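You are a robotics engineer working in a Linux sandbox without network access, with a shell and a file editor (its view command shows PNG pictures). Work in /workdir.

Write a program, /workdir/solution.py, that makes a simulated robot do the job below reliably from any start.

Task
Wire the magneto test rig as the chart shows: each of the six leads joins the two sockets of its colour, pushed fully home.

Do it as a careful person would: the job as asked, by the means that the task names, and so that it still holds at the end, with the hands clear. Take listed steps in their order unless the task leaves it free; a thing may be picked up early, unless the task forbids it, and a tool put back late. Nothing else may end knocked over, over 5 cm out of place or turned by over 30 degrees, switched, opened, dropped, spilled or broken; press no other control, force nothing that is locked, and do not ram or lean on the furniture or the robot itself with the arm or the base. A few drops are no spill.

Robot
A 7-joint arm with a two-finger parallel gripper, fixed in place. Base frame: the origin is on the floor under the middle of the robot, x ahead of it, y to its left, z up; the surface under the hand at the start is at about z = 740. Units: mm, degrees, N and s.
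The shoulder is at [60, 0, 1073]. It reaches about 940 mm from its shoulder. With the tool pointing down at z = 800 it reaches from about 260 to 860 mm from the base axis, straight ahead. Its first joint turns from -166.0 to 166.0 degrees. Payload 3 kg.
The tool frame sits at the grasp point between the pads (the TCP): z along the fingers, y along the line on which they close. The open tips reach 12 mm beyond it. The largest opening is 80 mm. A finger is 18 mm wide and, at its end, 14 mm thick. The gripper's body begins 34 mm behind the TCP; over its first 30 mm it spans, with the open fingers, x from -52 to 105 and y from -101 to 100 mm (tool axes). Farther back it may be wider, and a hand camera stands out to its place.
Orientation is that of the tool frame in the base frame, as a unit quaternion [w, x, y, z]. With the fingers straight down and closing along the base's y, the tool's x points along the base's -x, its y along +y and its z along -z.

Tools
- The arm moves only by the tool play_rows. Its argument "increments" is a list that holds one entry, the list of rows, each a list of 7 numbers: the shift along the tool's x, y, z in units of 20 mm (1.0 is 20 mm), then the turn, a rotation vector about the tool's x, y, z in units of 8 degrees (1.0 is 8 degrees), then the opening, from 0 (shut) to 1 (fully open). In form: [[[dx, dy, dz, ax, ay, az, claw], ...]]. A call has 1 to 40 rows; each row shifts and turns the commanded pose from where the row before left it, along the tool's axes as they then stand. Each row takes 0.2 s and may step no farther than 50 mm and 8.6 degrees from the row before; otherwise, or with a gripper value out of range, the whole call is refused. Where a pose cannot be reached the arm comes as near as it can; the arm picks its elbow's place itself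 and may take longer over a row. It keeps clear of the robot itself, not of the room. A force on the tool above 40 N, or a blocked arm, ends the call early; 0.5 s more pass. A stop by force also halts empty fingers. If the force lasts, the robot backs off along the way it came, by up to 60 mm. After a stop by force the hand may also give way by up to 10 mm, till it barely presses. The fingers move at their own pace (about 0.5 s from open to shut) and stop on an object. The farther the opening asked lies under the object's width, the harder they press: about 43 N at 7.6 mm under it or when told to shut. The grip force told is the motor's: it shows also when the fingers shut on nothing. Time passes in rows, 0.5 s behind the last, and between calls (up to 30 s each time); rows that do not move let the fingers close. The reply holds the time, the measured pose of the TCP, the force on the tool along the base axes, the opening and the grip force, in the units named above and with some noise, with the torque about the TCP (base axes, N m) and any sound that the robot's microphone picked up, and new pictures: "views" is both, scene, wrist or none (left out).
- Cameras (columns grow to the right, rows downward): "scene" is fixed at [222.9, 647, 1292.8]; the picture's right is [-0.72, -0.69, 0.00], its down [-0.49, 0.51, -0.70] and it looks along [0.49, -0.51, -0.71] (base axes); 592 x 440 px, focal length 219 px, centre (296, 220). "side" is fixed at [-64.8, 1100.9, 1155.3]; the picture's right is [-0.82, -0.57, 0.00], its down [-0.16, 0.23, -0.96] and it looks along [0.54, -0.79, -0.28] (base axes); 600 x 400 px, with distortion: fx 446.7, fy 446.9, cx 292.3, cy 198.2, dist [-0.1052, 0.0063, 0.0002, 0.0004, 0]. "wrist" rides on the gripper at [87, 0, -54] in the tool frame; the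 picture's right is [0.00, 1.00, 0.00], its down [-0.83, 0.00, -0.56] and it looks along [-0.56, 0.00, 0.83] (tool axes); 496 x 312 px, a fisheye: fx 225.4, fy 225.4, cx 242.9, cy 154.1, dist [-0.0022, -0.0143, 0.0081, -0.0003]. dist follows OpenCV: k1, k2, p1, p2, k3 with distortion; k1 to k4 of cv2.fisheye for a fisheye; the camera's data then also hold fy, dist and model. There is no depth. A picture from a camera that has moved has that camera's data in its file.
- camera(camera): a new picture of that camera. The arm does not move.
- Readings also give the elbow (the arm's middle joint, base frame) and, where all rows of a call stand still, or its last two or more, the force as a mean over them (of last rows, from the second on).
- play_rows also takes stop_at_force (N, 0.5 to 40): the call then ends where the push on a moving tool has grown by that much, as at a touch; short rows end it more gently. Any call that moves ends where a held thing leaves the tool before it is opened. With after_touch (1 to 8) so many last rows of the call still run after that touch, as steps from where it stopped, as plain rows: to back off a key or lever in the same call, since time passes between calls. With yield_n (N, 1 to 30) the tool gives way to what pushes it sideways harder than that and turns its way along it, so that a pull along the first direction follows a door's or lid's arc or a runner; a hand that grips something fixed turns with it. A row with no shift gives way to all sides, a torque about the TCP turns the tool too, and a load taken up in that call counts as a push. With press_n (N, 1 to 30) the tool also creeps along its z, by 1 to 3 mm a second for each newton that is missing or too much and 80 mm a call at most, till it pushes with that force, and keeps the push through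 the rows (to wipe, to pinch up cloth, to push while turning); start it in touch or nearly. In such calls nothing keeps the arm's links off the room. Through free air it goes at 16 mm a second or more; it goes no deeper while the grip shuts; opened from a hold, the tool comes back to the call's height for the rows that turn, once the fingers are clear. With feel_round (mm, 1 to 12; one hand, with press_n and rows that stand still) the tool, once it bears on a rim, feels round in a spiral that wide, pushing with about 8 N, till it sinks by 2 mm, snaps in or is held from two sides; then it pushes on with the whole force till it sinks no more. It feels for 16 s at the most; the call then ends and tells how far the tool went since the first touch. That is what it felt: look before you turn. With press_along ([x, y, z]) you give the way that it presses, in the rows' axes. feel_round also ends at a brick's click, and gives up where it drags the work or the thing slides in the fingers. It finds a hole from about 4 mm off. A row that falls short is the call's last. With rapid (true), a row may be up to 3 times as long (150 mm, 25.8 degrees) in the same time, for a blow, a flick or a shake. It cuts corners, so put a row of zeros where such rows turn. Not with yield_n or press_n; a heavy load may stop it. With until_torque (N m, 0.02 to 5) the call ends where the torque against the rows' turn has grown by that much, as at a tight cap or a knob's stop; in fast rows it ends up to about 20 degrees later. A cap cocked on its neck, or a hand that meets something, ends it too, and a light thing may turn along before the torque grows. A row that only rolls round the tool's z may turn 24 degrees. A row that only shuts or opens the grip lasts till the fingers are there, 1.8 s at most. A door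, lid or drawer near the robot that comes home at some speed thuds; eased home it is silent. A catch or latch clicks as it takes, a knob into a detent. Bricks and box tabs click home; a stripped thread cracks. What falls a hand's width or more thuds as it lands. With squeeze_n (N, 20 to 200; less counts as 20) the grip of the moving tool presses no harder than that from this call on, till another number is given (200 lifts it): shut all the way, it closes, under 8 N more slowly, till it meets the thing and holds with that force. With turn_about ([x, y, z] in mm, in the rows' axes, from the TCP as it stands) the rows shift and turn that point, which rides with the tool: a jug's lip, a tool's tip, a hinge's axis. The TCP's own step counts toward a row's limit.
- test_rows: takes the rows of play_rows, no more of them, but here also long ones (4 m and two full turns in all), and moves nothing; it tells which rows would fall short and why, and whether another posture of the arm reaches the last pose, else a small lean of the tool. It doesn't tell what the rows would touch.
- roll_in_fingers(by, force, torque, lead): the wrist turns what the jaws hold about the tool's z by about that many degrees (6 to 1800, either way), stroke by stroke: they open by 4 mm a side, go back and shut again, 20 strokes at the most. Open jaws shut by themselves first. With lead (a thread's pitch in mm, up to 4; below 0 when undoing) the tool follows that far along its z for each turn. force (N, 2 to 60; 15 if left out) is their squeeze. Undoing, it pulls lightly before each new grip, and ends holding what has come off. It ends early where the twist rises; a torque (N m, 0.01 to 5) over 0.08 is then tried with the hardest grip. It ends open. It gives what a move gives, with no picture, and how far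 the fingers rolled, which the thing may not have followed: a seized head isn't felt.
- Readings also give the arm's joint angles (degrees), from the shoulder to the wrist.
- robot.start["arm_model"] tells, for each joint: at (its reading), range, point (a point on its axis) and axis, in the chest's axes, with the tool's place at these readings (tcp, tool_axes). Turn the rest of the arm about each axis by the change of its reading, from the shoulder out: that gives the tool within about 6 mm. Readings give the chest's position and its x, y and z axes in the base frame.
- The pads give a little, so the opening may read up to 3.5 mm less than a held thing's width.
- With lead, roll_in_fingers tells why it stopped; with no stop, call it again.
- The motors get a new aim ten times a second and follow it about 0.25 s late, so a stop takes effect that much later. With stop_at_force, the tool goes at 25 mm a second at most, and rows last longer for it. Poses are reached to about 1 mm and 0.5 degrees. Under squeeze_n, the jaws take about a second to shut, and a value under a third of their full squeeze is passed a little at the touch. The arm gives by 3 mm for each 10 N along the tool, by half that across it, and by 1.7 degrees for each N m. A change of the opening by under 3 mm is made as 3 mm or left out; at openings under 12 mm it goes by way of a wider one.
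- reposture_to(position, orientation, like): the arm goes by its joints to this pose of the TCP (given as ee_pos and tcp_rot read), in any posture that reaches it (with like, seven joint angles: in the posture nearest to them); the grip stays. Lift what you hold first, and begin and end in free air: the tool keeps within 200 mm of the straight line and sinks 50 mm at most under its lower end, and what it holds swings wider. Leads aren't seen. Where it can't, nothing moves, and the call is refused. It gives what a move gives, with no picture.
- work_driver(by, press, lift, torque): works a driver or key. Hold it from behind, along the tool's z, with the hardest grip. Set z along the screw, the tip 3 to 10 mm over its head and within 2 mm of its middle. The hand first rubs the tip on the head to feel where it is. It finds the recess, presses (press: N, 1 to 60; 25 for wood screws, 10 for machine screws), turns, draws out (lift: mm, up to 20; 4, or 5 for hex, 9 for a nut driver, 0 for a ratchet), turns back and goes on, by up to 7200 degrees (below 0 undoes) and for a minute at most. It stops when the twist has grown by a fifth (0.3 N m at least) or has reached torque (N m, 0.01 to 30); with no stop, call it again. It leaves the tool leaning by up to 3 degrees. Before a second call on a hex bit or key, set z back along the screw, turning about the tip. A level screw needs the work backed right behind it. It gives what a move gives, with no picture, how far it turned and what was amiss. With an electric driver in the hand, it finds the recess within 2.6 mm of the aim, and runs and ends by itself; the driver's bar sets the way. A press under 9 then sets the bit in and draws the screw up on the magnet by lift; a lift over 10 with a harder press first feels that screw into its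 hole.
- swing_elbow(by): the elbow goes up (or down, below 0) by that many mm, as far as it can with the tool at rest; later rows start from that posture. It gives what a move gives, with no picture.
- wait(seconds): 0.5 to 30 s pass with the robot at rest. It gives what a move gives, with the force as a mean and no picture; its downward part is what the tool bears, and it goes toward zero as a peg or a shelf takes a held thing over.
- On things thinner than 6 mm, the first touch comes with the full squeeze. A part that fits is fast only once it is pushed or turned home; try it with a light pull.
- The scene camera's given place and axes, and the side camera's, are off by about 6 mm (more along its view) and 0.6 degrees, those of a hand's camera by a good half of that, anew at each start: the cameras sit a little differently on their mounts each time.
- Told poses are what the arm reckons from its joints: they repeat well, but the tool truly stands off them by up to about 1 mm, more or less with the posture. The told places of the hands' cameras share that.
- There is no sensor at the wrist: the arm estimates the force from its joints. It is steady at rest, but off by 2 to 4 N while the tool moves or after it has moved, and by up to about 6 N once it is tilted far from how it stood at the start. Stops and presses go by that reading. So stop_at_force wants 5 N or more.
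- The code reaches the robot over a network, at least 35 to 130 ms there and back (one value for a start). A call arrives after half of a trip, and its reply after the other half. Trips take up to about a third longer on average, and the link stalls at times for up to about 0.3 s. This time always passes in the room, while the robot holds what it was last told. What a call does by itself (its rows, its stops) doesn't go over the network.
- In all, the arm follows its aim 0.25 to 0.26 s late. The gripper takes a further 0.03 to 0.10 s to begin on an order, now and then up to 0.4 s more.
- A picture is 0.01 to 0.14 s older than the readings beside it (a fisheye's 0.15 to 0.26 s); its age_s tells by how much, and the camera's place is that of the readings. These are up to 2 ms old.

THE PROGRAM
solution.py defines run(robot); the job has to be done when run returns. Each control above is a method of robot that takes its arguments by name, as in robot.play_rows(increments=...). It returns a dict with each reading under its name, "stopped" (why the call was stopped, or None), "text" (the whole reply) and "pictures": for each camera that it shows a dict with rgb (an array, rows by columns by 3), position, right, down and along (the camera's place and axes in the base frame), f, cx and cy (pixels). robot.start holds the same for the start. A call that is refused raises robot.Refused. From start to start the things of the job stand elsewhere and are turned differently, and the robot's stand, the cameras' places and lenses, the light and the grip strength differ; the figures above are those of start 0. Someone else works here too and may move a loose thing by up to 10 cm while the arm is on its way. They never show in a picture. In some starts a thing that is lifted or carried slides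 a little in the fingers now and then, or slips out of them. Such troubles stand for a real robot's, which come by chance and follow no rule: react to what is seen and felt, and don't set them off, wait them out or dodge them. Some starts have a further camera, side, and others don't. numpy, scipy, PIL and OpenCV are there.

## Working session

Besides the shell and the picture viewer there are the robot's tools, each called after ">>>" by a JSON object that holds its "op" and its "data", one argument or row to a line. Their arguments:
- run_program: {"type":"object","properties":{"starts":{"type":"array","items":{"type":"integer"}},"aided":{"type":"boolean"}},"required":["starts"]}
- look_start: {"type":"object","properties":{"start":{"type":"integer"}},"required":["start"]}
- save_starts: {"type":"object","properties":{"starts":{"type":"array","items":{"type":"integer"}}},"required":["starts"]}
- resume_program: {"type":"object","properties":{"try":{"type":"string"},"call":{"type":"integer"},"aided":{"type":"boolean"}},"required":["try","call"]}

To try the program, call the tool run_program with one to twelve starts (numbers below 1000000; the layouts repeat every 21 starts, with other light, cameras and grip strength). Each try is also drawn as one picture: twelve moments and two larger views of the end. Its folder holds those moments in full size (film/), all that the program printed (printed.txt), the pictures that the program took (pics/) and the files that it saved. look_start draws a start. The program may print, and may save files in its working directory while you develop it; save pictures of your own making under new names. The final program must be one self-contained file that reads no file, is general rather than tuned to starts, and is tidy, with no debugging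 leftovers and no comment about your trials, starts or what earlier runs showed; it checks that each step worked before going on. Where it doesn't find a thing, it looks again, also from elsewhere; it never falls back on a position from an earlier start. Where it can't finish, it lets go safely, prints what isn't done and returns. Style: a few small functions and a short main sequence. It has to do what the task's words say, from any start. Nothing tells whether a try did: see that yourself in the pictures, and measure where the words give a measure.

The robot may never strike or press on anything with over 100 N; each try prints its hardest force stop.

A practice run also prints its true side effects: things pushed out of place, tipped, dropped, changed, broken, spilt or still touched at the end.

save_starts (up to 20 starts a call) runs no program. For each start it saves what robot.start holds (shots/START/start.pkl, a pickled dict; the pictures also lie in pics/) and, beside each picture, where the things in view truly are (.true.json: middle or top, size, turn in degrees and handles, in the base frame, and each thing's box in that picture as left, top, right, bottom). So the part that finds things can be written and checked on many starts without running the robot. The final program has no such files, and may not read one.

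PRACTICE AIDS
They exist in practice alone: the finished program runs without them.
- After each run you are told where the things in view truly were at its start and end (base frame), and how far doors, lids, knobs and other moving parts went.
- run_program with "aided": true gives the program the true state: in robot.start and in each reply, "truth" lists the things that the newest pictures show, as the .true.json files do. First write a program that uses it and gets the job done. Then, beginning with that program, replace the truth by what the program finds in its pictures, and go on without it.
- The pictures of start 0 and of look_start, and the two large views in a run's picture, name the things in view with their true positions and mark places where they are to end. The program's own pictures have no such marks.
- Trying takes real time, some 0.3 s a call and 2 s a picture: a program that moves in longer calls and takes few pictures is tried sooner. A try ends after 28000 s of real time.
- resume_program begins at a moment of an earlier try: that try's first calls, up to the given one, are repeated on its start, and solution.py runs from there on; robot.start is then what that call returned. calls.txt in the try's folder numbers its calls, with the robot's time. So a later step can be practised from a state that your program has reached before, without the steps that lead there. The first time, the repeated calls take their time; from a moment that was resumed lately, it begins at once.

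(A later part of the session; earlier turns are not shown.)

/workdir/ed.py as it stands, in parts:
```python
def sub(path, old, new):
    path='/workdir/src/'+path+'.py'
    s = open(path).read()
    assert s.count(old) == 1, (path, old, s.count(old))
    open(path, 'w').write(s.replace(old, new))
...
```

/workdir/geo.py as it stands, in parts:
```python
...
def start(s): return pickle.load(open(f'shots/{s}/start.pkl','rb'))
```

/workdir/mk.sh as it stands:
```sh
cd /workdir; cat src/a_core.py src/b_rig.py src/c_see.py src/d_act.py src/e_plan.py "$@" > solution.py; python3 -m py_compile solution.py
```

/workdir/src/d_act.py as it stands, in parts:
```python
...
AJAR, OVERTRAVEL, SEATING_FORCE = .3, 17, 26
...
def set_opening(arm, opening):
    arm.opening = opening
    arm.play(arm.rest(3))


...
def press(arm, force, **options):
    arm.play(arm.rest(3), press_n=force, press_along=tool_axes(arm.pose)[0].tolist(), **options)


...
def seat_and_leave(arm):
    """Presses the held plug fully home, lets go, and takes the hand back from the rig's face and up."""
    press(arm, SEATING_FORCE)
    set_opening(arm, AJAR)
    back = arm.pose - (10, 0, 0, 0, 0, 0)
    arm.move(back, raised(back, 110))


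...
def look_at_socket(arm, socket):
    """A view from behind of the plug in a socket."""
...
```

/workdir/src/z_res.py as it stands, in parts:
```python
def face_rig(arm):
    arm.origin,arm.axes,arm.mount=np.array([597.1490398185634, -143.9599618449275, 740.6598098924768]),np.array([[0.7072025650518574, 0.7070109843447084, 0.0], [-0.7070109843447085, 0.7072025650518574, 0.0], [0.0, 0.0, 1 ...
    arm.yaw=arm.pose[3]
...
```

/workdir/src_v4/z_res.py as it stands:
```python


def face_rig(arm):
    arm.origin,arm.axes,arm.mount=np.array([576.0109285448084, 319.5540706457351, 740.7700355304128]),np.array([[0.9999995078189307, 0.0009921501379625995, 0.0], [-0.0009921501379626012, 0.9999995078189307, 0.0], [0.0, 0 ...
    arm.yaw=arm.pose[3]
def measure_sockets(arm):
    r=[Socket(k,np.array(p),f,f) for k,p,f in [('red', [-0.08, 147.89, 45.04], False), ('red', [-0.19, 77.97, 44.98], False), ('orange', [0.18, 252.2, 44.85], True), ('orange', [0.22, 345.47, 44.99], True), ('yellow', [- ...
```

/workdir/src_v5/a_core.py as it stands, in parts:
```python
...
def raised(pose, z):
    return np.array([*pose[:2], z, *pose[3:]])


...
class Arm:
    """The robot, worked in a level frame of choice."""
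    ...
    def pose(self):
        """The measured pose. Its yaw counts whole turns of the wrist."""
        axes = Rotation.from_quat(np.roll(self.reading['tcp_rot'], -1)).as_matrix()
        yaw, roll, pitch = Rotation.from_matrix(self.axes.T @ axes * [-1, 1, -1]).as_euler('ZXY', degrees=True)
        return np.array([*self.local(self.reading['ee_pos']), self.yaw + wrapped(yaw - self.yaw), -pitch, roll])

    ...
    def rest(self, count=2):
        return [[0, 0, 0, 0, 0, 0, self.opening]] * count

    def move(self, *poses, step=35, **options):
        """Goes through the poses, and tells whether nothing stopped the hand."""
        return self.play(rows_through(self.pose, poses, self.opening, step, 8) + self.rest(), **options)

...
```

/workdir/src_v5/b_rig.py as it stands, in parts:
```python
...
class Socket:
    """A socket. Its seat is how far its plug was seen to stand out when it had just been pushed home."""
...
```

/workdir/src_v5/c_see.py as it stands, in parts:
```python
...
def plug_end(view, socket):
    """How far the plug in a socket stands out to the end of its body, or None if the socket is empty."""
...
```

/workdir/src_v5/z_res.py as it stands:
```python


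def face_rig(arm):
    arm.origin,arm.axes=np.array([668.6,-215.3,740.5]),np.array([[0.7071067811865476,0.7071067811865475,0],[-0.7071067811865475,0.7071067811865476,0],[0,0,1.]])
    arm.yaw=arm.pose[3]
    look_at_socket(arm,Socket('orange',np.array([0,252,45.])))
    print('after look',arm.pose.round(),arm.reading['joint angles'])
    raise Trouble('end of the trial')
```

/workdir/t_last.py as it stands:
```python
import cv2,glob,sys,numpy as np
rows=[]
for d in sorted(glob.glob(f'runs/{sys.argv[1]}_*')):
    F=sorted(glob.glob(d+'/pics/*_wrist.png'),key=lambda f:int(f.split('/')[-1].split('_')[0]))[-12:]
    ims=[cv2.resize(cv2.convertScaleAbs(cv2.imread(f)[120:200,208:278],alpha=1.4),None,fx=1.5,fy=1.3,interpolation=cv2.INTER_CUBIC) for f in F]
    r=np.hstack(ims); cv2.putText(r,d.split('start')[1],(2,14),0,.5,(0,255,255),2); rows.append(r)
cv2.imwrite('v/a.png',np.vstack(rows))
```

>>> {"op": "resume_program", "data": {
  "try": "044_start138",
  "call": 125
}}

```text
start 138: the program ran to its end; ended at 192 s after 6 calls; force stops 1, the hardest at 48 N; side effects: none; picture: runs/045_start138/film.png
truly, at the start (base frame, mm): orange lead middle [644.0, 76.0, 742.0]; orange plug middle [773.0, 178.0, 746.0], turned -29.0 degrees; orange plug middle [514.0, -27.0, 746.0], turned -17.0 degrees; blue lead middle [704.0, 173.0, 742.0]; blue plug middle [816.0, 294.0, 746.0], turned 120.0 degrees; blue plug middle [592.0, 51.0, 746.0], turned 122.0 degrees; red lead middle [590.0, 185.0, 742.0]; red plug middle [679.0, 324.0, 746.0], turned -15.0 degrees; red plug middle [500.0, 46.0, 746.0], turned -8.0 degrees; yellow lead middle [236.0, -236.0, 742.0]; yellow plug middle [315.0, -91.0, 746.0], turned 137.0 degrees; yellow plug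 middle [157.0, -380.0, 746.0], turned 138.0 degrees; green lead middle [354.0, -295.0, 742.0]; green plug middle [479.0, -186.0, 746.0], turned -105.0 degrees; green plug middle [230.0, -403.0, 746.0], turned -72.0 degrees; white lead middle [434.0, -186.0, 742.0]
truly, at the end (base frame, mm): orange lead middle [644.0, 76.0, 742.0]; orange plug middle [773.0, 178.0, 746.0], turned -29.0 degrees; orange plug middle [514.0, -27.0, 746.0], turned -17.0 degrees; blue lead middle [704.0, 173.0, 742.0]; blue plug middle [816.0, 294.0, 746.0], turned 120.0 degrees; blue plug middle [592.0, 51.0, 746.0], turned 122.0 degrees; red lead middle [590.0, 185.0, 742.0]; red plug middle [679.0, 324.0, 746.0], turned -15.0 degrees; red plug middle [500.0, 46.0, 746.0], turned -8.0 degrees; yellow lead middle [236.0, -236.0, 742.0]; yellow plug middle [315.0, -91.0, 746.0], turned 137.0 degrees; yellow plug middle [157.0, -380.0, 746.0], turned 138.0 degrees; green lead middle [304.0, -246.0, 742.0]; green plug middle [439.0, -175.0, 746.0], turned -81.0 degrees; green plug middle [235.0, -385.0, 746.0], turned 129.0 degrees; white lead middle [329.0, -236.0, 756.0]
start [-8.500e+00 -3.453e+02  5.140e+01  1.000e-01  2.800e+00  5.000e-01] 11.3
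3 26 [-8.400e+00 -3.453e+02  5.140e+01 -1.000e-01  2.700e+00  5.000e-01] 11.3 [-17.7, 17.4, 9.2] None None
3 None [  -8.5 -345.3   51.5   -0.     2.7    0.5] 24.2 [-1.4, 0.0, 0.2] None None
5 None [ -11.  -345.9  108.6   -0.     2.8    0.5] 24.2 [0.5, -0.3, -0.1] None None
4 None [ -54.5 -344.3  130.6   -0.    10.1   -0. ] 79.6 [0.0, -1.1, 0.8] None None
end 25.0
```

```bash
cd /workdir && python3 res.py 044_start138 1 && cat >> src/z_res.py <<'E'
def run(robot):
    np.set_printoptions(suppress=True)
    arm=Arm(robot); face_rig(arm); arm.opening=0.0
    print('start',arm.pose.round(1),arm.gap, robot.start['text'][:700])
    play=arm.play
    def told(rows,**k):
        r=play(rows,**k); print(len(rows),k.get('press_n'),arm.pose.round(1),arm.gap,arm.reading['contact_force'],arm.reading['stopped'],arm.reading.get('heard')); return r
    arm.play=told
    press(arm, SEATING_FORCE)
    set_opening(arm, AJAR)
    print(arm.reading['text'][:900])
    arm.play(arm.rest(3))
    arm.move(arm.pose - (10, 0, 0, 0, 0, 0))
    arm.move(raised(arm.pose, 110))
E
sh mk.sh src/z_log.py src/z_res.py
```

```text
clock 132.9
```

>>> {"op": "resume_program", "data": {
  "try": "044_start138",
  "call": 125
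}}

```text
start 138: the program ran to its end; ended at 193 s after 5 calls; force stops 0; side effects: none; picture: runs/046_start138/film.png
truly, at the start (base frame, mm): orange lead middle [644.0, 76.0, 742.0]; orange plug middle [773.0, 178.0, 746.0], turned -29.0 degrees; orange plug middle [514.0, -27.0, 746.0], turned -17.0 degrees; blue lead middle [704.0, 173.0, 742.0]; blue plug middle [816.0, 294.0, 746.0], turned 120.0 degrees; blue plug middle [592.0, 51.0, 746.0], turned 122.0 degrees; red lead middle [590.0, 185.0, 742.0]; red plug middle [679.0, 324.0, 746.0], turned -15.0 degrees; red plug middle [500.0, 46.0, 746.0], turned -8.0 degrees; yellow lead middle [236.0, -236.0, 742.0]; yellow plug middle [315.0, -91.0, 746.0], turned 137.0 degrees; yellow plug middle [157.0, -380.0, 746.0], turned 138.0 degrees; green lead middle [354.0, -295.0, 742.0]; green plug middle [479.0, -186.0, 746.0], turned -105.0 degrees; green plug middle [230.0, -403.0, 746.0], turned -72.0 degrees; white lead middle [434.0, -186.0, 742.0]
truly, at the end (base frame, mm): orange lead middle [644.0, 76.0, 742.0]; orange plug middle [773.0, 178.0, 746.0], turned -29.0 degrees; orange plug middle [514.0, -27.0, 746.0], turned -17.0 degrees; blue lead middle [704.0, 173.0, 742.0]; blue plug middle [816.0, 294.0, 746.0], turned 120.0 degrees; blue plug middle [592.0, 51.0, 746.0], turned 122.0 degrees; red lead middle [590.0, 185.0, 742.0]; red plug middle [679.0, 324.0, 746.0], turned -15.0 degrees; red plug middle [500.0, 46.0, 746.0], turned -8.0 degrees; yellow lead middle [236.0, -236.0, 742.0]; yellow plug middle [315.0, -91.0, 746.0], turned 137.0 degrees; yellow plug middle [157.0, -380.0, 746.0], turned 138.0 degrees; green lead middle [304.0, -246.0, 742.0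]; green plug middle [439.0, -175.0, 746.0], turned -81.0 degrees; green plug middle [235.0, -385.0, 746.0], turned 129.0 degrees; white lead middle [329.0, -236.0, 756.0]
start [  -8.5 -345.3   51.4    0.1    2.8    0.5] 11.3 clock: 185.9
ee_pos: [347.0, -382.2, 792.1]
tcp_rot: [0.024, 0.382, 0.924, -0.005]
contact_force: [-11.0, 11.7, 6.5]
mean force: [-9.38, 10.35, 6.12]
ft_torque: [-0.09, -0.05, -0.03]
finger_gap: 11.3
gripper_force: 30.6
joint angles: [-33.6, 22.3, -15.8, 141.1, 24.5, 16.0, -26.5]
elbow: [209.0, -125.9, 1335.0]
joints allow a turn about the tool's z of: [170.0, -250.0]
chest position: [-0.3, 0.3, 1073.1]
chest axes: [[1.0, 0.0, 0.0003], [0.0, 1.0, -0.0003], [-0.0003, 0.0003, 1.0]]
stops so far: 1, the hardest at 48 N
3 26 [  -8.4 -345.3   51.4   -0.1    2.7    0.5] 11.3 [-17.8, 17.5, 9.3] None None
3 None [  -8.4 -346.    51.5   -0.1    2.7    0.5] 23.8 [-5.1, 1.0, 1.0] None None
clock: 188.9
ee_pos: [346.6, -382.7, 792.2]
tcp_rot: [0.023, 0.383, 0.923, -0.005]
contact_force: [-5.1, 1.0, 1.0]
mean force: [-4.75, 1.06, 0.89]
ft_torque: [-0.02, 0.07, -0.03]
finger_gap: 23.8
gripper_force: 0.0
joint angles: [-33.5, 22.3, -15.9, 141.0, 24.3, 16.3, -26.4]
elbow: [209.0, -125.9, 1335.0]
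joints allow a turn about the tool's z of: [170.0, -250.0]
chest position: [-0.1, 0.0, 1073.1]
chest axes: [[1.0, 0.0, 0.0001], [0.0, 1.0, 0.0], [-0.0001, 0.0, 1.0]]
stops so far: 1, the hardest at 48 N
3 None [  -8.4 -346.    51.5   -0.1    2.7    0.5] 23.8 [-5.4, 0.9, 0.9] None None
3 None [ -10.1 -345.7   50.3   -0.1    2.7    0.5] 24.2 [-0.3, -0.8, 0.8] None None
4 None [ -10.5 -345.7  110.     0.1    2.8    0.5] 24.2 [-0.1, -1.0, -0.8] None None
```

```bash
cd /workdir && python3 - <<'E'
from ed import *
sub('d_act',"""    back = arm.pose - (10, 0, 0, 0, 0, 0)
    arm.move(back, raised(back, 110))
""","""    arm.move(arm.pose + (-40, 0, 55, 0, 0, 0), step=20)
""")
E
python3 res.py 044_start141 10 && cat >> src/z_res.py <<'E'
def run(robot):
    np.set_printoptions(suppress=True)
    arm=Arm(robot); face_rig(arm); arm.opening=0.0
    print('start',arm.pose.round(1),arm.gap)
    play=arm.play
    def told(rows,**k):
        r=play(rows,**k); print(len(rows),k.get('press_n'),arm.pose.round(1),arm.gap,arm.reading['contact_force'],arm.reading['stopped'],arm.reading.get('heard')); return r
    arm.play=told
    y=arm.pose[1]
    seat_and_leave(arm)
    s=Socket('red',np.array([0,y,45]))
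    print('end',plug_end(look_at_socket(arm,s),s.place))
E
sh mk.sh src/z_log.py src/z_res.py
```

```text
clock 789.9
```

>>> {"op": "resume_program", "data": {
  "try": "044_start141",
  "call": 577
}}

```text
start 141: the program ran to its end; ended at 847 s after 6 calls; force stops 0; side effects: none; picture: runs/047_start141/film.png
truly, at the start (base frame, mm): orange lead middle [397.0, 521.0, 742.0]; orange plug middle [418.0, 685.0, 746.0], turned 86.0 degrees; orange plug middle [391.0, 357.0, 746.0], turned 122.0 degrees; blue lead middle [410.0, 521.0, 744.0]; blue plug middle [372.0, 681.0, 746.0], turned 102.0 degrees; blue plug middle [450.0, 361.0, 746.0], turned 19.0 degrees; red lead middle [326.0, 559.0, 742.0]; red plug middle [322.0, 724.0, 746.0], turned 19.0 degrees; red plug middle [330.0, 394.0, 746.0], turned 27.0 degrees; yellow lead middle [256.0, 128.0, 742.0]; yellow plug middle [261.0, 293.0, 746.0], turned 164.0 degrees; yellow plug middle [251.0, -37.0, 746.0], turned 165.0 degrees; green lead middle [414.0, -45.0, 744.0]; green plug middle [489.0, 101.0, 746.0], turned -123.0 degrees; green plug middle [355.0, -199.0, 746.0], turned 164.0 degrees; white lead middle [451.0, 65.0, 742.0]
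truly, at the end (base frame, mm): orange lead middle [457.0, 534.0, 760.0]; orange plug middle [516.0, 615.0, 785.0], turned -69.0 degrees; orange plug middle [516.0, 522.0, 785.0], turned 90.0 degrees; blue lead middle [471.0, 371.0, 766.0]; blue plug middle [516.0, 470.0, 785.0], turned -49.0 degrees; blue plug middle [516.0, 296.0, 785.0], turned 115.0 degrees; red lead middle [390.0, 421.0, 753.0]; red plug middle [516.0, 348.0, 785.0], turned -139.0 degrees; red plug middle [329.0, 565.0, 746.0], turned -164.0 degrees; yellow lead middle [256.0, 128.0, 742.0]; yellow plug middle [261.0, 293.0, 746.0], turned 164.0 degrees; yellow plug middle [251.0, -37.0, 746.0], turned 165.0 degrees; green lead middle [429.0, 164.0, 763.0]; green plug middle [516.0, 192.0, 785.0], turned -93.0 degrees; green plug middle [516.0, 122.0, 785.0], turned 97.0 degrees; white lead middle [430.0, -20.0, 763.0]
start [-17.   79.8  55.3   0.8  18.9  -0.5] 11.4
3 26 [-16.9  79.8  55.3   0.8  18.6  -0.4] 11.4 [-26.3, -7.8, 4.9] None None
3 None [-17.   79.8  55.3   0.8  18.8  -0.5] 24.3 [-1.0, -1.3, 0.4] None None
6 None [-47.6  79.8 109.9   0.9  19.2  -0.3] 24.3 [0.8, -2.3, 2.1] None None
4 None [-54.7  79.8 130.1  -0.5  10.   -0. ] 79.8 [-2.1, -0.5, 0.3] None None
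end 24.75
```

```bash
cd /workdir && sh mk.sh && cp solution.py sol_048.py && wc -l solution.py && awk 'length>120' solution.py; grep -n "open(\|pickle\|import os\|truth\|\.json\|\.pkl" solution.py; grep -n "#" solution.py; python3 - <<'E'
import ast,re
src=open('solution.py').read(); t=ast.parse(src)
names=[]
for n in ast.walk(t):
    if isinstance(n,(ast.FunctionDef,ast.ClassDef)): names.append(n.name)
for n in t.body:
    if isinstance(n,ast.Assign):
        for x in ast.walk(n.targets[0]):
            if isinstance(x,ast.Name): names.append(x.id)
    if isinstance(n,(ast.Import,ast.ImportFrom)): names+= [a.asname or a.name for a in n.names]
print('unused:',[n for n in names if len(re.findall(r'\b'+n+r'\b',src))<2])
print('longest:',sorted(((n.end_lineno-n.lineno+1,n.name) for n in ast.walk(t) if isinstance(n,ast.FunctionDef)),reverse=True)[:6])
E
python3 -m pyflakes solution.py 2>&1 | head; tail -c 200 solution.py | cat -A | tail -4; grep -n -A7 "^def seat_and_leave" solution.py
```

```text
1237 solution.py
37:# ---------------------------------------------------------------- geometry and the arm
236:# ---------------------------------------------------------------- the rig
388:# ---------------------------------------------------------------- seeing the leads
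575:# ---------------------------------------------------------------- handling the leads
597:# Points on the fingers, when a little open or less, and on the hand, its camera and the wrist, in tool axes.
862:# ---------------------------------------------------------------- choosing what to do
unused: []
longest: [(22, 'run'), (20, 'push_home'), (20, 'adjust'), (18, 'push_again'), (18, 'pick'), (18, 'held_plug')]
python3.13: No module named pyflakes
draw(arm)$
    missing = [colour for colour in COLOURS if not all(socket.home for socket in job.pair(colour))]$
    print(f"Not wired: {', '.join(missing)}." if missing else 'All six leads are wired.')$
764:def seat_and_leave(arm):
765-    """Presses the held plug fully home, lets go, and takes the hand back from the rig's face and up."""
766-    press(arm, SEATING_FORCE)
767-    set_opening(arm, AJAR)
768-    arm.move(arm.pose + (-40, 0, 55, 0, 0, 0), step=20)
769-
770-
771-def depth(arm, socket, tip):
```

>>> {"op": "run_program", "data": {
  "starts": [189,190,191,192,193,194,195,196,197,198,199,200]
}}

```text
start 189: the program ran to its end; ended at 1142 s after 784 calls; force stops 0; side effects: none; picture: runs/048_start189/film.png
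truly, at the start (base frame, mm): orange lead middle [533.0, 577.0, 742.0]; orange plug middle [541.0, 742.0, 746.0], turned 20.0 degrees; orange plug middle [524.0, 412.0, 746.0], turned 32.0 degrees; blue lead middle [457.0, 466.0, 742.0]; blue plug middle [411.0, 625.0, 746.0], turned 179.0 degrees; blue plug middle [503.0, 308.0, 746.0], turned -179.0 degrees; red lead middle [331.0, 422.0, 742.0]; red plug middle [366.0, 583.0, 746.0], turned 6.0 degrees; red plug middle [296.0, 261.0, 746.0], turned 13.0 degrees; yellow lead middle [366.0, 28.0, 742.0]; yellow plug middle [346.0, 192.0, 746.0], turned 172.0 degrees; yellow plug middle [386.0, -136.0, 746.0], turned 173.0 degrees; green lead middle [391.0, 205.0, 744.0]; green plug middle [379.0, 369.0, 746.0], turned -166.0 degrees; green plug middle [422.0, 44.0, 746.0], turned -76.0 degrees; white lead middle [416.0, 122.0, 744.0]
truly, at the end (base frame, mm): orange lead middle [507.0, 584.0, 760.0]; orange plug middle [566.0, 572.0, 785.0], turned -146.0 degrees; orange plug middle [566.0, 665.0, 785.0], turned 115.0 degrees; blue lead middle [489.0, 439.0, 765.0]; blue plug middle [566.0, 520.0, 785.0], turned -40.0 degrees; blue plug middle [566.0, 346.0, 785.0], turned -162.0 degrees; red lead middle [479.0, 439.0, 764.0]; red plug middle [566.0, 398.0, 785.0], turned 22.0 degrees; red plug middle [566.0, 468.0, 785.0], turned 23.0 degrees; yellow lead middle [488.0, 215.0, 769.0]; yellow plug middle [566.0, 120.0, 785.0], turned -11.0 degrees; yellow plug middle [566.0, 294.0, 785.0], turned 104.0 degrees; green lead middle [481.0, 216.0, 764.0]; green plug middle [566.0, 172.0, 785.0], turned 50.0 degrees; green plug middle [566.0, 242.0, 785.0], turned 90.0 degrees; white lead middle [480.0, 29.0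, 764.0]
All six leads are wired.

start 190: the program ran to its end; ended at 970 s after 684 calls; force stops 0; side effects: none; picture: runs/048_start190/film.png
truly, at the start (base frame, mm): orange lead middle [479.0, 584.0, 742.0]; orange plug middle [455.0, 748.0, 746.0], turned 107.0 degrees; orange plug middle [498.0, 421.0, 746.0], turned 108.0 degrees; blue lead middle [439.0, 503.0, 742.0]; blue plug middle [459.0, 667.0, 746.0], turned 156.0 degrees; blue plug middle [420.0, 339.0, 746.0], turned 158.0 degrees; red lead middle [349.0, 607.0, 742.0]; red plug middle [395.0, 766.0, 746.0], turned 2.0 degrees; red plug middle [303.0, 449.0, 746.0], turned 9.0 degrees; yellow lead middle [359.0, -21.0, 742.0]; yellow plug middle [378.0, 143.0, 746.0], turned 177.0 degrees; yellow plug middle [339.0, -184.0, 746.0], turned -177.0 degrees; green lead middle [300.0, 110.0, 742.0]; green plug middle [302.0, 276.0, 746.0], turned 31.0 degrees; green plug middle [297.0, -54.0, 746.0], turned 25.0 degrees; white lead middle [390.0, 150.0, 742.0]
truly, at the end (base frame, mm): orange lead middle [457.0, 583.0, 760.0]; orange plug middle [516.0, 665.0, 785.0], turned -86.0 degrees; orange plug middle [516.0, 572.0, 785.0], turned 62.0 degrees; blue lead middle [441.0, 437.0, 762.0]; blue plug middle [516.0, 520.0, 785.0], turned -98.0 degrees; blue plug middle [516.0, 346.0, 785.0], turned 127.0 degrees; red lead middle [427.0, 441.0, 775.0]; red plug middle [516.0, 468.0, 785.0], turned -83.0 degrees; red plug middle [516.0, 398.0, 785.0], turned 99.0 degrees; yellow lead middle [440.0, 214.0, 763.0]; yellow plug middle [516.0, 120.0, 785.0], turned -88.0 degrees; yellow plug middle [516.0, 294.0, 785.0], turned 96.0 degrees; green lead middle [430.0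, 213.0, 763.0]; green plug middle [516.0, 172.0, 785.0], turned 79.0 degrees; green plug middle [516.0, 242.0, 785.0], turned 101.0 degrees; white lead middle [430.0, 31.0, 763.0]
All six leads are wired.

start 191: the program ran to its end; ended at 995 s after 707 calls; force stops 2, the hardest at 46 N; side effects: none; picture: runs/048_start191/film.png
truly, at the start (base frame, mm): orange lead middle [510.0, 545.0, 743.0]; orange plug middle [538.0, 707.0, 746.0], turned 85.0 degrees; orange plug middle [491.0, 381.0, 746.0], turned 70.0 degrees; blue lead middle [473.0, 488.0, 742.0]; blue plug middle [535.0, 640.0, 746.0], turned 123.0 degrees; blue plug middle [410.0, 335.0, 746.0], turned 143.0 degrees; red lead middle [331.0, 569.0, 742.0]; red plug middle [334.0, 734.0, 746.0], turned 17.0 degrees; red plug middle [329.0, 404.0, 746.0], turned 24.0 degrees; yellow lead middle [443.0, -92.0, 742.0]; yellow plug middle [419.0, 72.0, 746.0], turned 174.0 degrees; yellow plug middle [467.0, -255.0, 746.0], turned 175.0 degrees; green lead middle [346.0, 56.0, 742.0]; green plug middle [385.0, 216.0, 746.0], turned 18.0 degrees; green plug middle [307.0, -104.0, 746.0], turned 12.0 degrees; white lead middle [504.0, 110.0, 742.0]
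truly, at the end (base frame, mm): orange lead middle [488.0, 550.0, 765.0]; orange plug middle [566.0, 522.0, 785.0], turned 78.0 degrees; orange plug middle [566.0, 615.0, 785.0], turned 90.0 degrees; blue lead middle [489.0, 389.0, 765.0]; blue plug middle [566.0, 470.0, 785.0], turned -180.0 degrees; blue plug middle [566.0, 296.0, 785.0], turned 101.0 degrees; red lead middle [479.0, 389.0, 764.0]; red plug middle [566.0, 348.0, 785.0], turned -85.0 degrees; red plug middle [566.0, 418.0, 785.0], turned 65.0 degrees; yellow lead middle [490.0, 164.0, 765.0]; yellow plug middle [566.0, 70.0, 785.0], turned -62.0 degrees; yellow plug middle [566.0, 244.0, 785.0], turned 103.0 degrees; green lead middle [479.0, 164.0, 765.0]; green plug middle [566.0, 122.0, 785.0], turned -11.0 degrees; green plug middle [566.0, 192.0, 785.0], turned 150.0 degrees; white lead middle [480.0, -18.0, 762.0]
All six leads are wired.

start 192: the program ran to its end; ended at 960 s after 685 calls; force stops 1, the hardest at 46 N; side effects: none; picture: runs/048_start192/film.png
truly, at the start (base frame, mm): orange lead middle [518.0, 402.0, 742.0]; orange plug middle [538.0, 565.0, 746.0], turned 16.0 degrees; orange plug middle [499.0, 238.0, 746.0], turned 28.0 degrees; blue lead middle [450.0, 475.0, 742.0]; blue plug middle [485.0, 636.0, 746.0], turned 150.0 degrees; blue plug middle [415.0, 314.0, 746.0], turned 152.0 degrees; red lead middle [344.0, 558.0, 742.0]; red plug middle [382.0, 718.0, 746.0], turned 5.0 degrees; red plug middle [306.0, 397.0, 746.0], turned 12.0 degrees; yellow lead middle [339.0, 94.0, 742.0]; yellow plug middle [316.0, 257.0, 746.0], turned 173.0 degrees; yellow plug middle [361.0, -69.0, 746.0], turned 174.0 degrees; green lead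 middle [380.0, 57.0, 742.0]; green plug middle [352.0, 219.0, 746.0], turned 41.0 degrees; green plug middle [409.0, -106.0, 746.0], turned 36.0 degrees; white lead middle [513.0, -33.0, 742.0]
truly, at the end (base frame, mm): orange lead middle [505.0, 535.0, 760.0]; orange plug middle [566.0, 522.0, 785.0], turned -87.0 degrees; orange plug middle [566.0, 615.0, 785.0], turned 102.0 degrees; blue lead middle [490.0, 388.0, 763.0]; blue plug middle [566.0, 296.0, 785.0], turned -76.0 degrees; blue plug middle [566.0, 470.0, 785.0], turned 88.0 degrees; red lead middle [479.0, 389.0, 763.0]; red plug middle [566.0, 348.0, 785.0], turned -64.0 degrees; red plug middle [566.0, 418.0, 785.0], turned 101.0 degrees; yellow lead middle [487.0, 163.0, 769.0]; yellow plug middle [566.0, 70.0, 785.0], turned 13.0 degrees; yellow plug middle [566.0, 244.0, 785.0], turned 96.0 degrees; green lead middle [479.0, 163.0, 763.0]; green plug middle [566.0, 192.0, 785.0], turned -82.0 degrees; green plug middle [566.0, 122.0, 785.0], turned -164.0 degrees; white lead middle [480.0, -19.0, 763.0]
All six leads are wired.

start 193: the program ran to its end; ended at 1055 s after 707 calls; force stops 0; side effects: none; picture: runs/048_start193/film.png
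truly, at the start (base frame, mm): orange lead middle [561.0, 504.0, 742.0]; orange plug middle [574.0, 668.0, 746.0], turned 18.0 degrees; orange plug middle [548.0, 339.0, 746.0], turned 30.0 degrees; blue lead middle [508.0, 505.0, 742.0]; blue plug middle [523.0, 669.0, 746.0], turned 157.0 degrees; blue plug middle [492.0, 341.0, 746.0], turned 159.0 degrees; red lead middle [393.0, 559.0, 742.0]; red plug middle [424.0, 721.0, 746.0], turned 7.0 degrees; red plug middle [361.0, 397.0, 746.0], turned 14.0 degrees; yellow lead middle [503.0, -32.0, 742.0]; yellow plug middle [548.0, 127.0, 746.0], turned 149.0 degrees; yellow plug middle [457.0, -190.0, 746.0], turned 150.0 degrees; green lead middle [416.0, 113.0, 742.0]; green plug middle [375.0, 273.0, 746.0], turned 46.0 degrees; green plug middle [457.0, -47.0, 746.0], turned 40.0 degrees; white lead middle [569.0, 99.0, 742.0]
truly, at the end (base frame, mm): orange lead middle [557.0, 534.0, 759.0]; orange plug middle [616.0, 522.0, 785.0], turned -81.0 degrees; orange plug middle [616.0, 615.0, 785.0], turned -131.0 degrees; blue lead middle [541.0, 390.0, 762.0]; blue plug middle [616.0, 470.0, 785.0], turned -78.0 degrees; blue plug middle [616.0, 296.0, 785.0], turned 110.0 degrees; red lead middle [529.0, 389.0, 763.0]; red plug middle [616.0, 348.0, 785.0], turned -66.0 degrees; red plug middle [616.0, 418.0, 785.0], turned 88.0 degrees; yellow lead middle [539.0, 163.0, 765.0]; yellow plug middle [616.0, 244.0, 785.0], turned -91.0 degrees; yellow plug middle [616.0, 70.0, 785.0], turned 149.0 degrees; green lead middle [529.0, 163.0, 763.0]; green plug middle [616.0, 122.0, 785.0], turned 78.0 degrees; green plug middle [616.0, 192.0, 785.0], turned 108.0 degrees; white lead middle [531.0, -20.0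, 763.0]
All six leads are wired.

start 194: the program ran to its end; ended at 951 s after 685 calls; force stops 0; side effects: none; picture: runs/048_start194/film.png
truly, at the start (base frame, mm): orange lead middle [740.0, 17.0, 742.0]; orange plug middle [835.0, 151.0, 746.0], turned -78.0 degrees; orange plug middle [649.0, -120.0, 746.0], turned -68.0 degrees; blue lead middle [752.0, 36.0, 744.0]; blue plug middle [902.0, 105.0, 746.0], turned -30.0 degrees; blue plug middle [596.0, -15.0, 746.0], turned 111.0 degrees; red lead middle [615.0, 66.0, 742.0]; red plug middle [708.0, 201.0, 746.0], turned -17.0 degrees; red plug middle [521.0, -71.0, 746.0], turned -9.0 degrees; yellow lead middle [338.0, -369.0, 744.0]; yellow plug middle [429.0, -232.0, 746.0], turned -69.0 degrees; yellow plug middle [251.0, -510.0, 746.0], turned -122.0 degrees; green lead middle [357.0, -396.0, 742.0]; green plug middle [471.0, -279.0, 746.0], turned 141.0 degrees; green plug middle [218.0, -479.0, 746.0], turned -96.0 degrees; white lead middle [492.0, -292.0, 742.0]
truly, at the end (base frame, mm): orange lead middle [806.0, 20.0, 761.0]; orange plug middle [906.0, 35.0, 785.0], turned 43.0 degrees; orange plug middle [840.0, -31.0, 785.0], turned -2.0 degrees; blue lead middle [691.0, -71.0, 766.0]; blue plug middle [803.0, -68.0, 785.0], turned -158.0 degrees; blue plug middle [680.0, -191.0, 785.0], turned 156.0 degrees; red lead middle [684.0, -63.0, 764.0]; red plug middle [717.0, -154.0, 785.0], turned -128.0 degrees; red plug middle [766.0, -104.0, 785.0], turned -1.0 degrees; yellow lead middle [534.0, -231.0, 763.0]; yellow plug middle [520.0, -351.0, 785.0], turned 126.0 degrees; yellow plug middle [643.0, -227.0, 785.0], turned 56.0 degrees; green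 lead middle [525.0, -223.0, 763.0]; green plug middle [607.0, -264.0, 785.0], turned 179.0 degrees; green plug middle [557.0, -314.0, 785.0], turned -160.0 degrees; white lead middle [397.0, -353.0, 763.0]
All six leads are wired.

start 195: the program ran to its end; ended at 1134 s after 755 calls; force stops 1, the hardest at 44 N; side effects: none; picture: runs/048_start195/film.png
truly, at the start (base frame, mm): orange lead middle [554.0, 457.0, 742.0]; orange plug middle [569.0, 621.0, 746.0], turned 18.0 degrees; orange plug middle [540.0, 292.0, 746.0], turned 30.0 degrees; blue lead middle [458.0, 492.0, 742.0]; blue plug middle [454.0, 657.0, 746.0], turned 164.0 degrees; blue plug middle [462.0, 327.0, 746.0], turned 125.0 degrees; red lead middle [463.0, 404.0, 744.0]; red plug middle [479.0, 568.0, 746.0], turned 95.0 degrees; red plug middle [468.0, 239.0, 746.0], turned 121.0 degrees; yellow lead middle [350.0, -19.0, 742.0]; yellow plug middle [350.0, 146.0, 746.0], turned 166.0 degrees; yellow plug middle [351.0, -184.0, 746.0], turned 167.0 degrees; green lead middle [411.0, 89.0, 742.0]; green plug middle [363.0, 247.0, 746.0], turned 48.0 degrees; green plug middle [459.0, -69.0, 746.0], turned 43.0 degrees; white lead middle [584.0, -73.0, 742.0]
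truly, at the end (base frame, mm): orange lead middle [556.0, 485.0, 759.0]; orange plug middle [616.0, 472.0, 785.0], turned -88.0 degrees; orange plug middle [616.0, 565.0, 785.0], turned 100.0 degrees; blue lead middle [539.0, 339.0, 765.0]; blue plug middle [616.0, 246.0, 785.0], turned 0.0 degrees; blue plug middle [616.0, 420.0, 785.0], turned 51.0 degrees; red lead middle [527.0, 331.0, 766.0]; red plug middle [616.0, 298.0, 785.0], turned -169.0 degrees; red plug middle [616.0, 368.0, 785.0], turned 109.0 degrees; yellow lead middle [538.0, 114.0, 770.0]; yellow plug middle [616.0, 20.0, 785.0], turned -133.0 degrees; yellow plug middle [616.0, 194.0, 785.0], turned 129.0 degrees; green lead middle [528.0, 112.0, 763.0]; green plug middle [616.0, 142.0, 785.0], turned -74.0 degrees; green plug middle [616.0, 72.0, 785.0], turned -97.0 degrees; white lead middle [530.0, -68.0, 763.0]
Trying again: the orange plug did not go in.
All six leads are wired.

start 196: the program ran to its end; ended at 1001 s after 692 calls; force stops 0; side effects: none; picture: runs/048_start196/film.png
truly, at the start (base frame, mm): orange lead middle [328.0, 517.0, 743.0]; orange plug middle [258.0, 666.0, 746.0], turned -106.0 degrees; orange plug middle [388.0, 364.0, 746.0], turned -73.0 degrees; blue lead middle [340.0, 515.0, 744.0]; blue plug middle [189.0, 580.0, 746.0], turned -68.0 degrees; blue plug middle [466.0, 418.0, 746.0], turned 58.0 degrees; red lead middle [351.0, 413.0, 742.0]; red plug middle [224.0, 519.0, 746.0], turned -17.0 degrees; red plug middle [477.0, 307.0, 746.0], turned 3.0 degrees; yellow lead middle [545.0, 52.0, 744.0]; yellow plug middle [469.0, 197.0, 746.0], turned -101.0 degrees; yellow plug middle [647.0, -77.0, 746.0], turned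 73.0 degrees; green lead middle [534.0, 99.0, 742.0]; green plug middle [388.0, 173.0, 746.0], turned 40.0 degrees; green plug middle [680.0, 27.0, 746.0], turned 10.0 degrees; white lead middle [670.0, 222.0, 742.0]
truly, at the end (base frame, mm): orange lead middle [287.0, 534.0, 764.0]; orange plug middle [319.0, 623.0, 785.0], turned 122.0 degrees; orange plug middle [384.0, 557.0, 785.0], turned 0.0 degrees; blue lead middle [424.0, 408.0, 766.0]; blue plug middle [544.0, 398.0, 785.0], turned 114.0 degrees; blue plug middle [421.0, 521.0, 785.0], turned -72.0 degrees; red lead middle [417.0, 400.0, 764.0]; red plug middle [508.0, 434.0, 785.0], turned 41.0 degrees; red plug middle [458.0, 484.0, 785.0], turned 146.0 degrees; yellow lead middle [583.0, 248.0, 770.0]; yellow plug middle [581.0, 361.0, 785.0], turned 114.0 degrees; yellow plug middle [704.0, 238.0, 785.0], turned -1.0 degrees; green lead middle [577.0, 242.0, 763.0]; green plug middle [667.0, 275.0, 785.0], turned -38.0 degrees; green plug middle [618.0, 324.0, 785.0], turned -74.0 degrees; white lead middle [707.0, 114.0, 763.0]
All six leads are wired.

start 197: the program ran to its end; ended at 940 s after 628 calls; force stops 0; side effects: none; picture: runs/048_start197/film.png
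truly, at the start (base frame, mm): orange lead middle [425.0, 537.0, 742.0]; orange plug middle [408.0, 701.0, 746.0], turned 29.0 degrees; orange plug middle [443.0, 373.0, 746.0], turned 41.0 degrees; blue lead middle [346.0, 485.0, 744.0]; blue plug middle [368.0, 646.0, 746.0], turned -127.0 degrees; blue plug middle [345.0, 319.0, 746.0], turned -8.0 degrees; red lead middle [341.0, 547.0, 742.0]; red plug middle [291.0, 704.0, 746.0], turned 16.0 degrees; red plug middle [389.0, 390.0, 746.0], turned 24.0 degrees; yellow lead middle [318.0, -54.0, 744.0]; yellow plug middle [377.0, 100.0, 746.0], turned -111.0 degrees; yellow plug middle [259.0, -208.0, 746.0], turned 147.0 degrees; green lead middle [418.0, 66.0, 742.0]; green plug middle [375.0, 225.0, 746.0], turned 73.0 degrees; green plug middle [461.0, -93.0, 746.0], turned 50.0 degrees; white lead middle [338.0, 83.0, 742.0]
truly, at the end (base frame, mm): orange lead middle [457.0, 534.0, 761.0]; orange plug middle [516.0, 615.0, 785.0], turned -82.0 degrees; orange plug middle [516.0, 522.0, 785.0], turned 20.0 degrees; blue lead middle [439.0, 389.0, 765.0]; blue plug middle [516.0, 296.0, 785.0], turned -20.0 degrees; blue plug middle [516.0, 470.0, 785.0], turned 95.0 degrees; red lead middle [429.0, 389.0, 764.0]; red plug middle [516.0, 348.0, 785.0], turned -14.0 degrees; red plug middle [516.0, 418.0, 785.0], turned 86.0 degrees; yellow lead middle [438.0, 163.0, 769.0]; yellow plug middle [516.0, 70.0, 785.0], turned 81.0 degrees; yellow plug middle [516.0, 244.0, 785.0], turned 46.0 degrees; green lead middle [429.0, 163.0, 763.0]; green plug middle [516.0, 122.0, 785.0], turned 27.0 degrees; green plug middle [516.0, 192.0, 785.0], turned -111.0 degrees; white lead middle [430.0, -19.0, 763.0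]
All six leads are wired.

start 198: the program ran to its end; ended at 945 s after 646 calls; force stops 0; side effects: none; picture: runs/048_start198/film.png
truly, at the start (base frame, mm): orange lead middle [522.0, 545.0, 742.0]; orange plug middle [499.0, 708.0, 746.0], turned 31.0 degrees; orange plug middle [546.0, 382.0, 746.0], turned 43.0 degrees; blue lead middle [409.0, 500.0, 742.0]; blue plug middle [396.0, 664.0, 746.0], turned 167.0 degrees; blue plug middle [422.0, 335.0, 746.0], turned 169.0 degrees; red lead middle [323.0, 447.0, 742.0]; red plug middle [310.0, 611.0, 746.0], turned 23.0 degrees; red plug middle [337.0, 282.0, 746.0], turned 30.0 degrees; yellow lead middle [428.0, -50.0, 742.0]; yellow plug middle [478.0, 107.0, 746.0], turned 77.0 degrees; yellow plug middle [382.0, -209.0, 746.0], turned 76.0 degrees; green lead middle [425.0, 62.0, 744.0]; green plug middle [416.0, 227.0, 746.0], turned 172.0 degrees; green plug middle [439.0, -102.0, 746.0], turned -82.0 degrees; white lead middle [487.0, 21.0, 742.0]
truly, at the end (base frame, mm): orange lead middle [505.0, 534.0, 762.0]; orange plug middle [566.0, 615.0, 785.0], turned 87.0 degrees; orange plug middle [566.0, 522.0, 785.0], turned 58.0 degrees; blue lead middle [489.0, 389.0, 765.0]; blue plug middle [566.0, 296.0, 785.0], turned 26.0 degrees; blue plug middle [566.0, 470.0, 785.0], turned 91.0 degrees; red lead middle [479.0, 390.0, 764.0]; red plug middle [566.0, 348.0, 785.0], turned -70.0 degrees; red plug middle [566.0, 418.0, 785.0], turned 76.0 degrees; yellow lead middle [488.0, 164.0, 770.0]; yellow plug middle [566.0, 70.0, 785.0], turned 108.0 degrees; yellow plug middle [566.0, 244.0, 785.0], turned 132.0 degrees; green lead middle [479.0, 161.0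, 763.0]; green plug middle [566.0, 122.0, 785.0], turned 50.0 degrees; green plug middle [566.0, 192.0, 785.0], turned 116.0 degrees; white lead middle [480.0, -18.0, 763.0]
All six leads are wired.

start 199: the program ran to its end; ended at 924 s after 635 calls; force stops 0; side effects: none; picture: runs/048_start199/film.png
truly, at the start (base frame, mm): orange lead middle [463.0, 443.0, 742.0]; orange plug middle [475.0, 606.0, 746.0], turned -170.0 degrees; orange plug middle [418.0, 286.0, 746.0], turned -31.0 degrees; blue lead middle [412.0, 448.0, 744.0]; blue plug middle [361.0, 605.0, 746.0], turned 89.0 degrees; blue plug middle [472.0, 294.0, 746.0], turned -67.0 degrees; red lead middle [325.0, 530.0, 742.0]; red plug middle [369.0, 689.0, 746.0], turned 64.0 degrees; red plug middle [284.0, 370.0, 746.0], turned 78.0 degrees; yellow lead middle [308.0, 88.0, 742.0]; yellow plug middle [293.0, 253.0, 746.0], turned 171.0 degrees; yellow plug middle [324.0, -76.0, 746.0], turned 172.0 degrees; green lead middle [413.0, -89.0, 742.0]; green plug middle [452.0, 71.0, 746.0], turned 18.0 degrees; green plug middle [374.0, -249.0, 746.0], turned 12.0 degrees; white lead middle [371.0, 63.0, 742.0]
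truly, at the end (base frame, mm): orange lead middle [455.0, 483.0, 761.0]; orange plug middle [516.0, 472.0, 785.0], turned -108.0 degrees; orange plug middle [516.0, 565.0, 785.0], turned 93.0 degrees; blue lead middle [439.0, 339.0, 765.0]; blue plug middle [516.0, 246.0, 785.0], turned 78.0 degrees; blue plug middle [516.0, 420.0, 785.0], turned 83.0 degrees; red lead middle [429.0, 339.0, 764.0]; red plug middle [516.0, 298.0, 785.0], turned -45.0 degrees; red plug middle [516.0, 368.0, 785.0], turned 25.0 degrees; yellow lead middle [438.0, 113.0, 769.0]; yellow plug middle [516.0, 20.0, 785.0], turned -52.0 degrees; yellow plug middle [516.0, 194.0, 785.0], turned -35.0 degrees; green lead middle [429.0, 114.0, 763.0]; green plug middle [516.0, 142.0, 785.0], turned 68.0 degrees; green plug middle [516.0, 72.0, 785.0], turned 156.0 degrees; white lead middle [430.0, -69.0, 763.0]
All six leads are wired.

start 200: the program ran to its end; ended at 1210 s after 830 calls; force stops 0; side effects: none; picture: runs/048_start200/film.png
truly, at the start (base frame, mm): orange lead middle [491.0, 444.0, 742.0]; orange plug middle [494.0, 609.0, 746.0], turned 22.0 degrees; orange plug middle [490.0, 279.0, 746.0], turned 34.0 degrees; blue lead middle [450.0, 446.0, 742.0]; blue plug middle [442.0, 611.0, 746.0], turned 165.0 degrees; blue plug middle [458.0, 282.0, 746.0], turned 167.0 degrees; red lead middle [398.0, 538.0, 742.0]; red plug middle [413.0, 702.0, 746.0], turned 12.0 degrees; red plug middle [382.0, 373.0, 746.0], turned 20.0 degrees; yellow lead middle [405.0, -76.0, 744.0]; yellow plug middle [467.0, 75.0, 746.0], turned -120.0 degrees; yellow plug middle [370.0, -237.0, 746.0], turned 40.0 degrees; green lead middle [349.0, 30.0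, 742.0]; green plug middle [371.0, 194.0, 746.0], turned 24.0 degrees; green plug middle [326.0, -133.0, 746.0], turned 18.0 degrees; white lead middle [430.0, -11.0, 742.0]
truly, at the end (base frame, mm): orange lead middle [457.0, 483.0, 761.0]; orange plug middle [516.0, 565.0, 785.0], turned -70.0 degrees; orange plug middle [516.0, 472.0, 785.0], turned 55.0 degrees; blue lead middle [437.0, 337.0, 771.0]; blue plug middle [516.0, 246.0, 785.0], turned -66.0 degrees; blue plug middle [516.0, 420.0, 785.0], turned 48.0 degrees; red lead middle [430.0, 341.0, 763.0]; red plug middle [516.0, 368.0, 785.0], turned -86.0 degrees; red plug middle [516.0, 298.0, 785.0], turned 106.0 degrees; yellow lead middle [439.0, 112.0, 765.0]; yellow plug middle [516.0, 20.0, 785.0], turned 5.0 degrees; yellow plug middle [516.0, 194.0, 785.0], turned 94.0 degrees; green lead middle [429.0, 113.0, 763.0]; green plug middle [516.0, 72.0, 785.0], turned -87.0 degrees; green plug middle [516.0, 142.0, 785.0], turned 102.0 degrees; white lead middle [430.0, -68.0, 763.0]
Trying again: the orange lead was not gripped well.
Trying again: the blue lead was not gripped well.
All six leads are wired.
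```

```bash
cd /workdir && cmp solution.py sol_048.py && echo same && python3 t_last.py 048
```

```text
same
```

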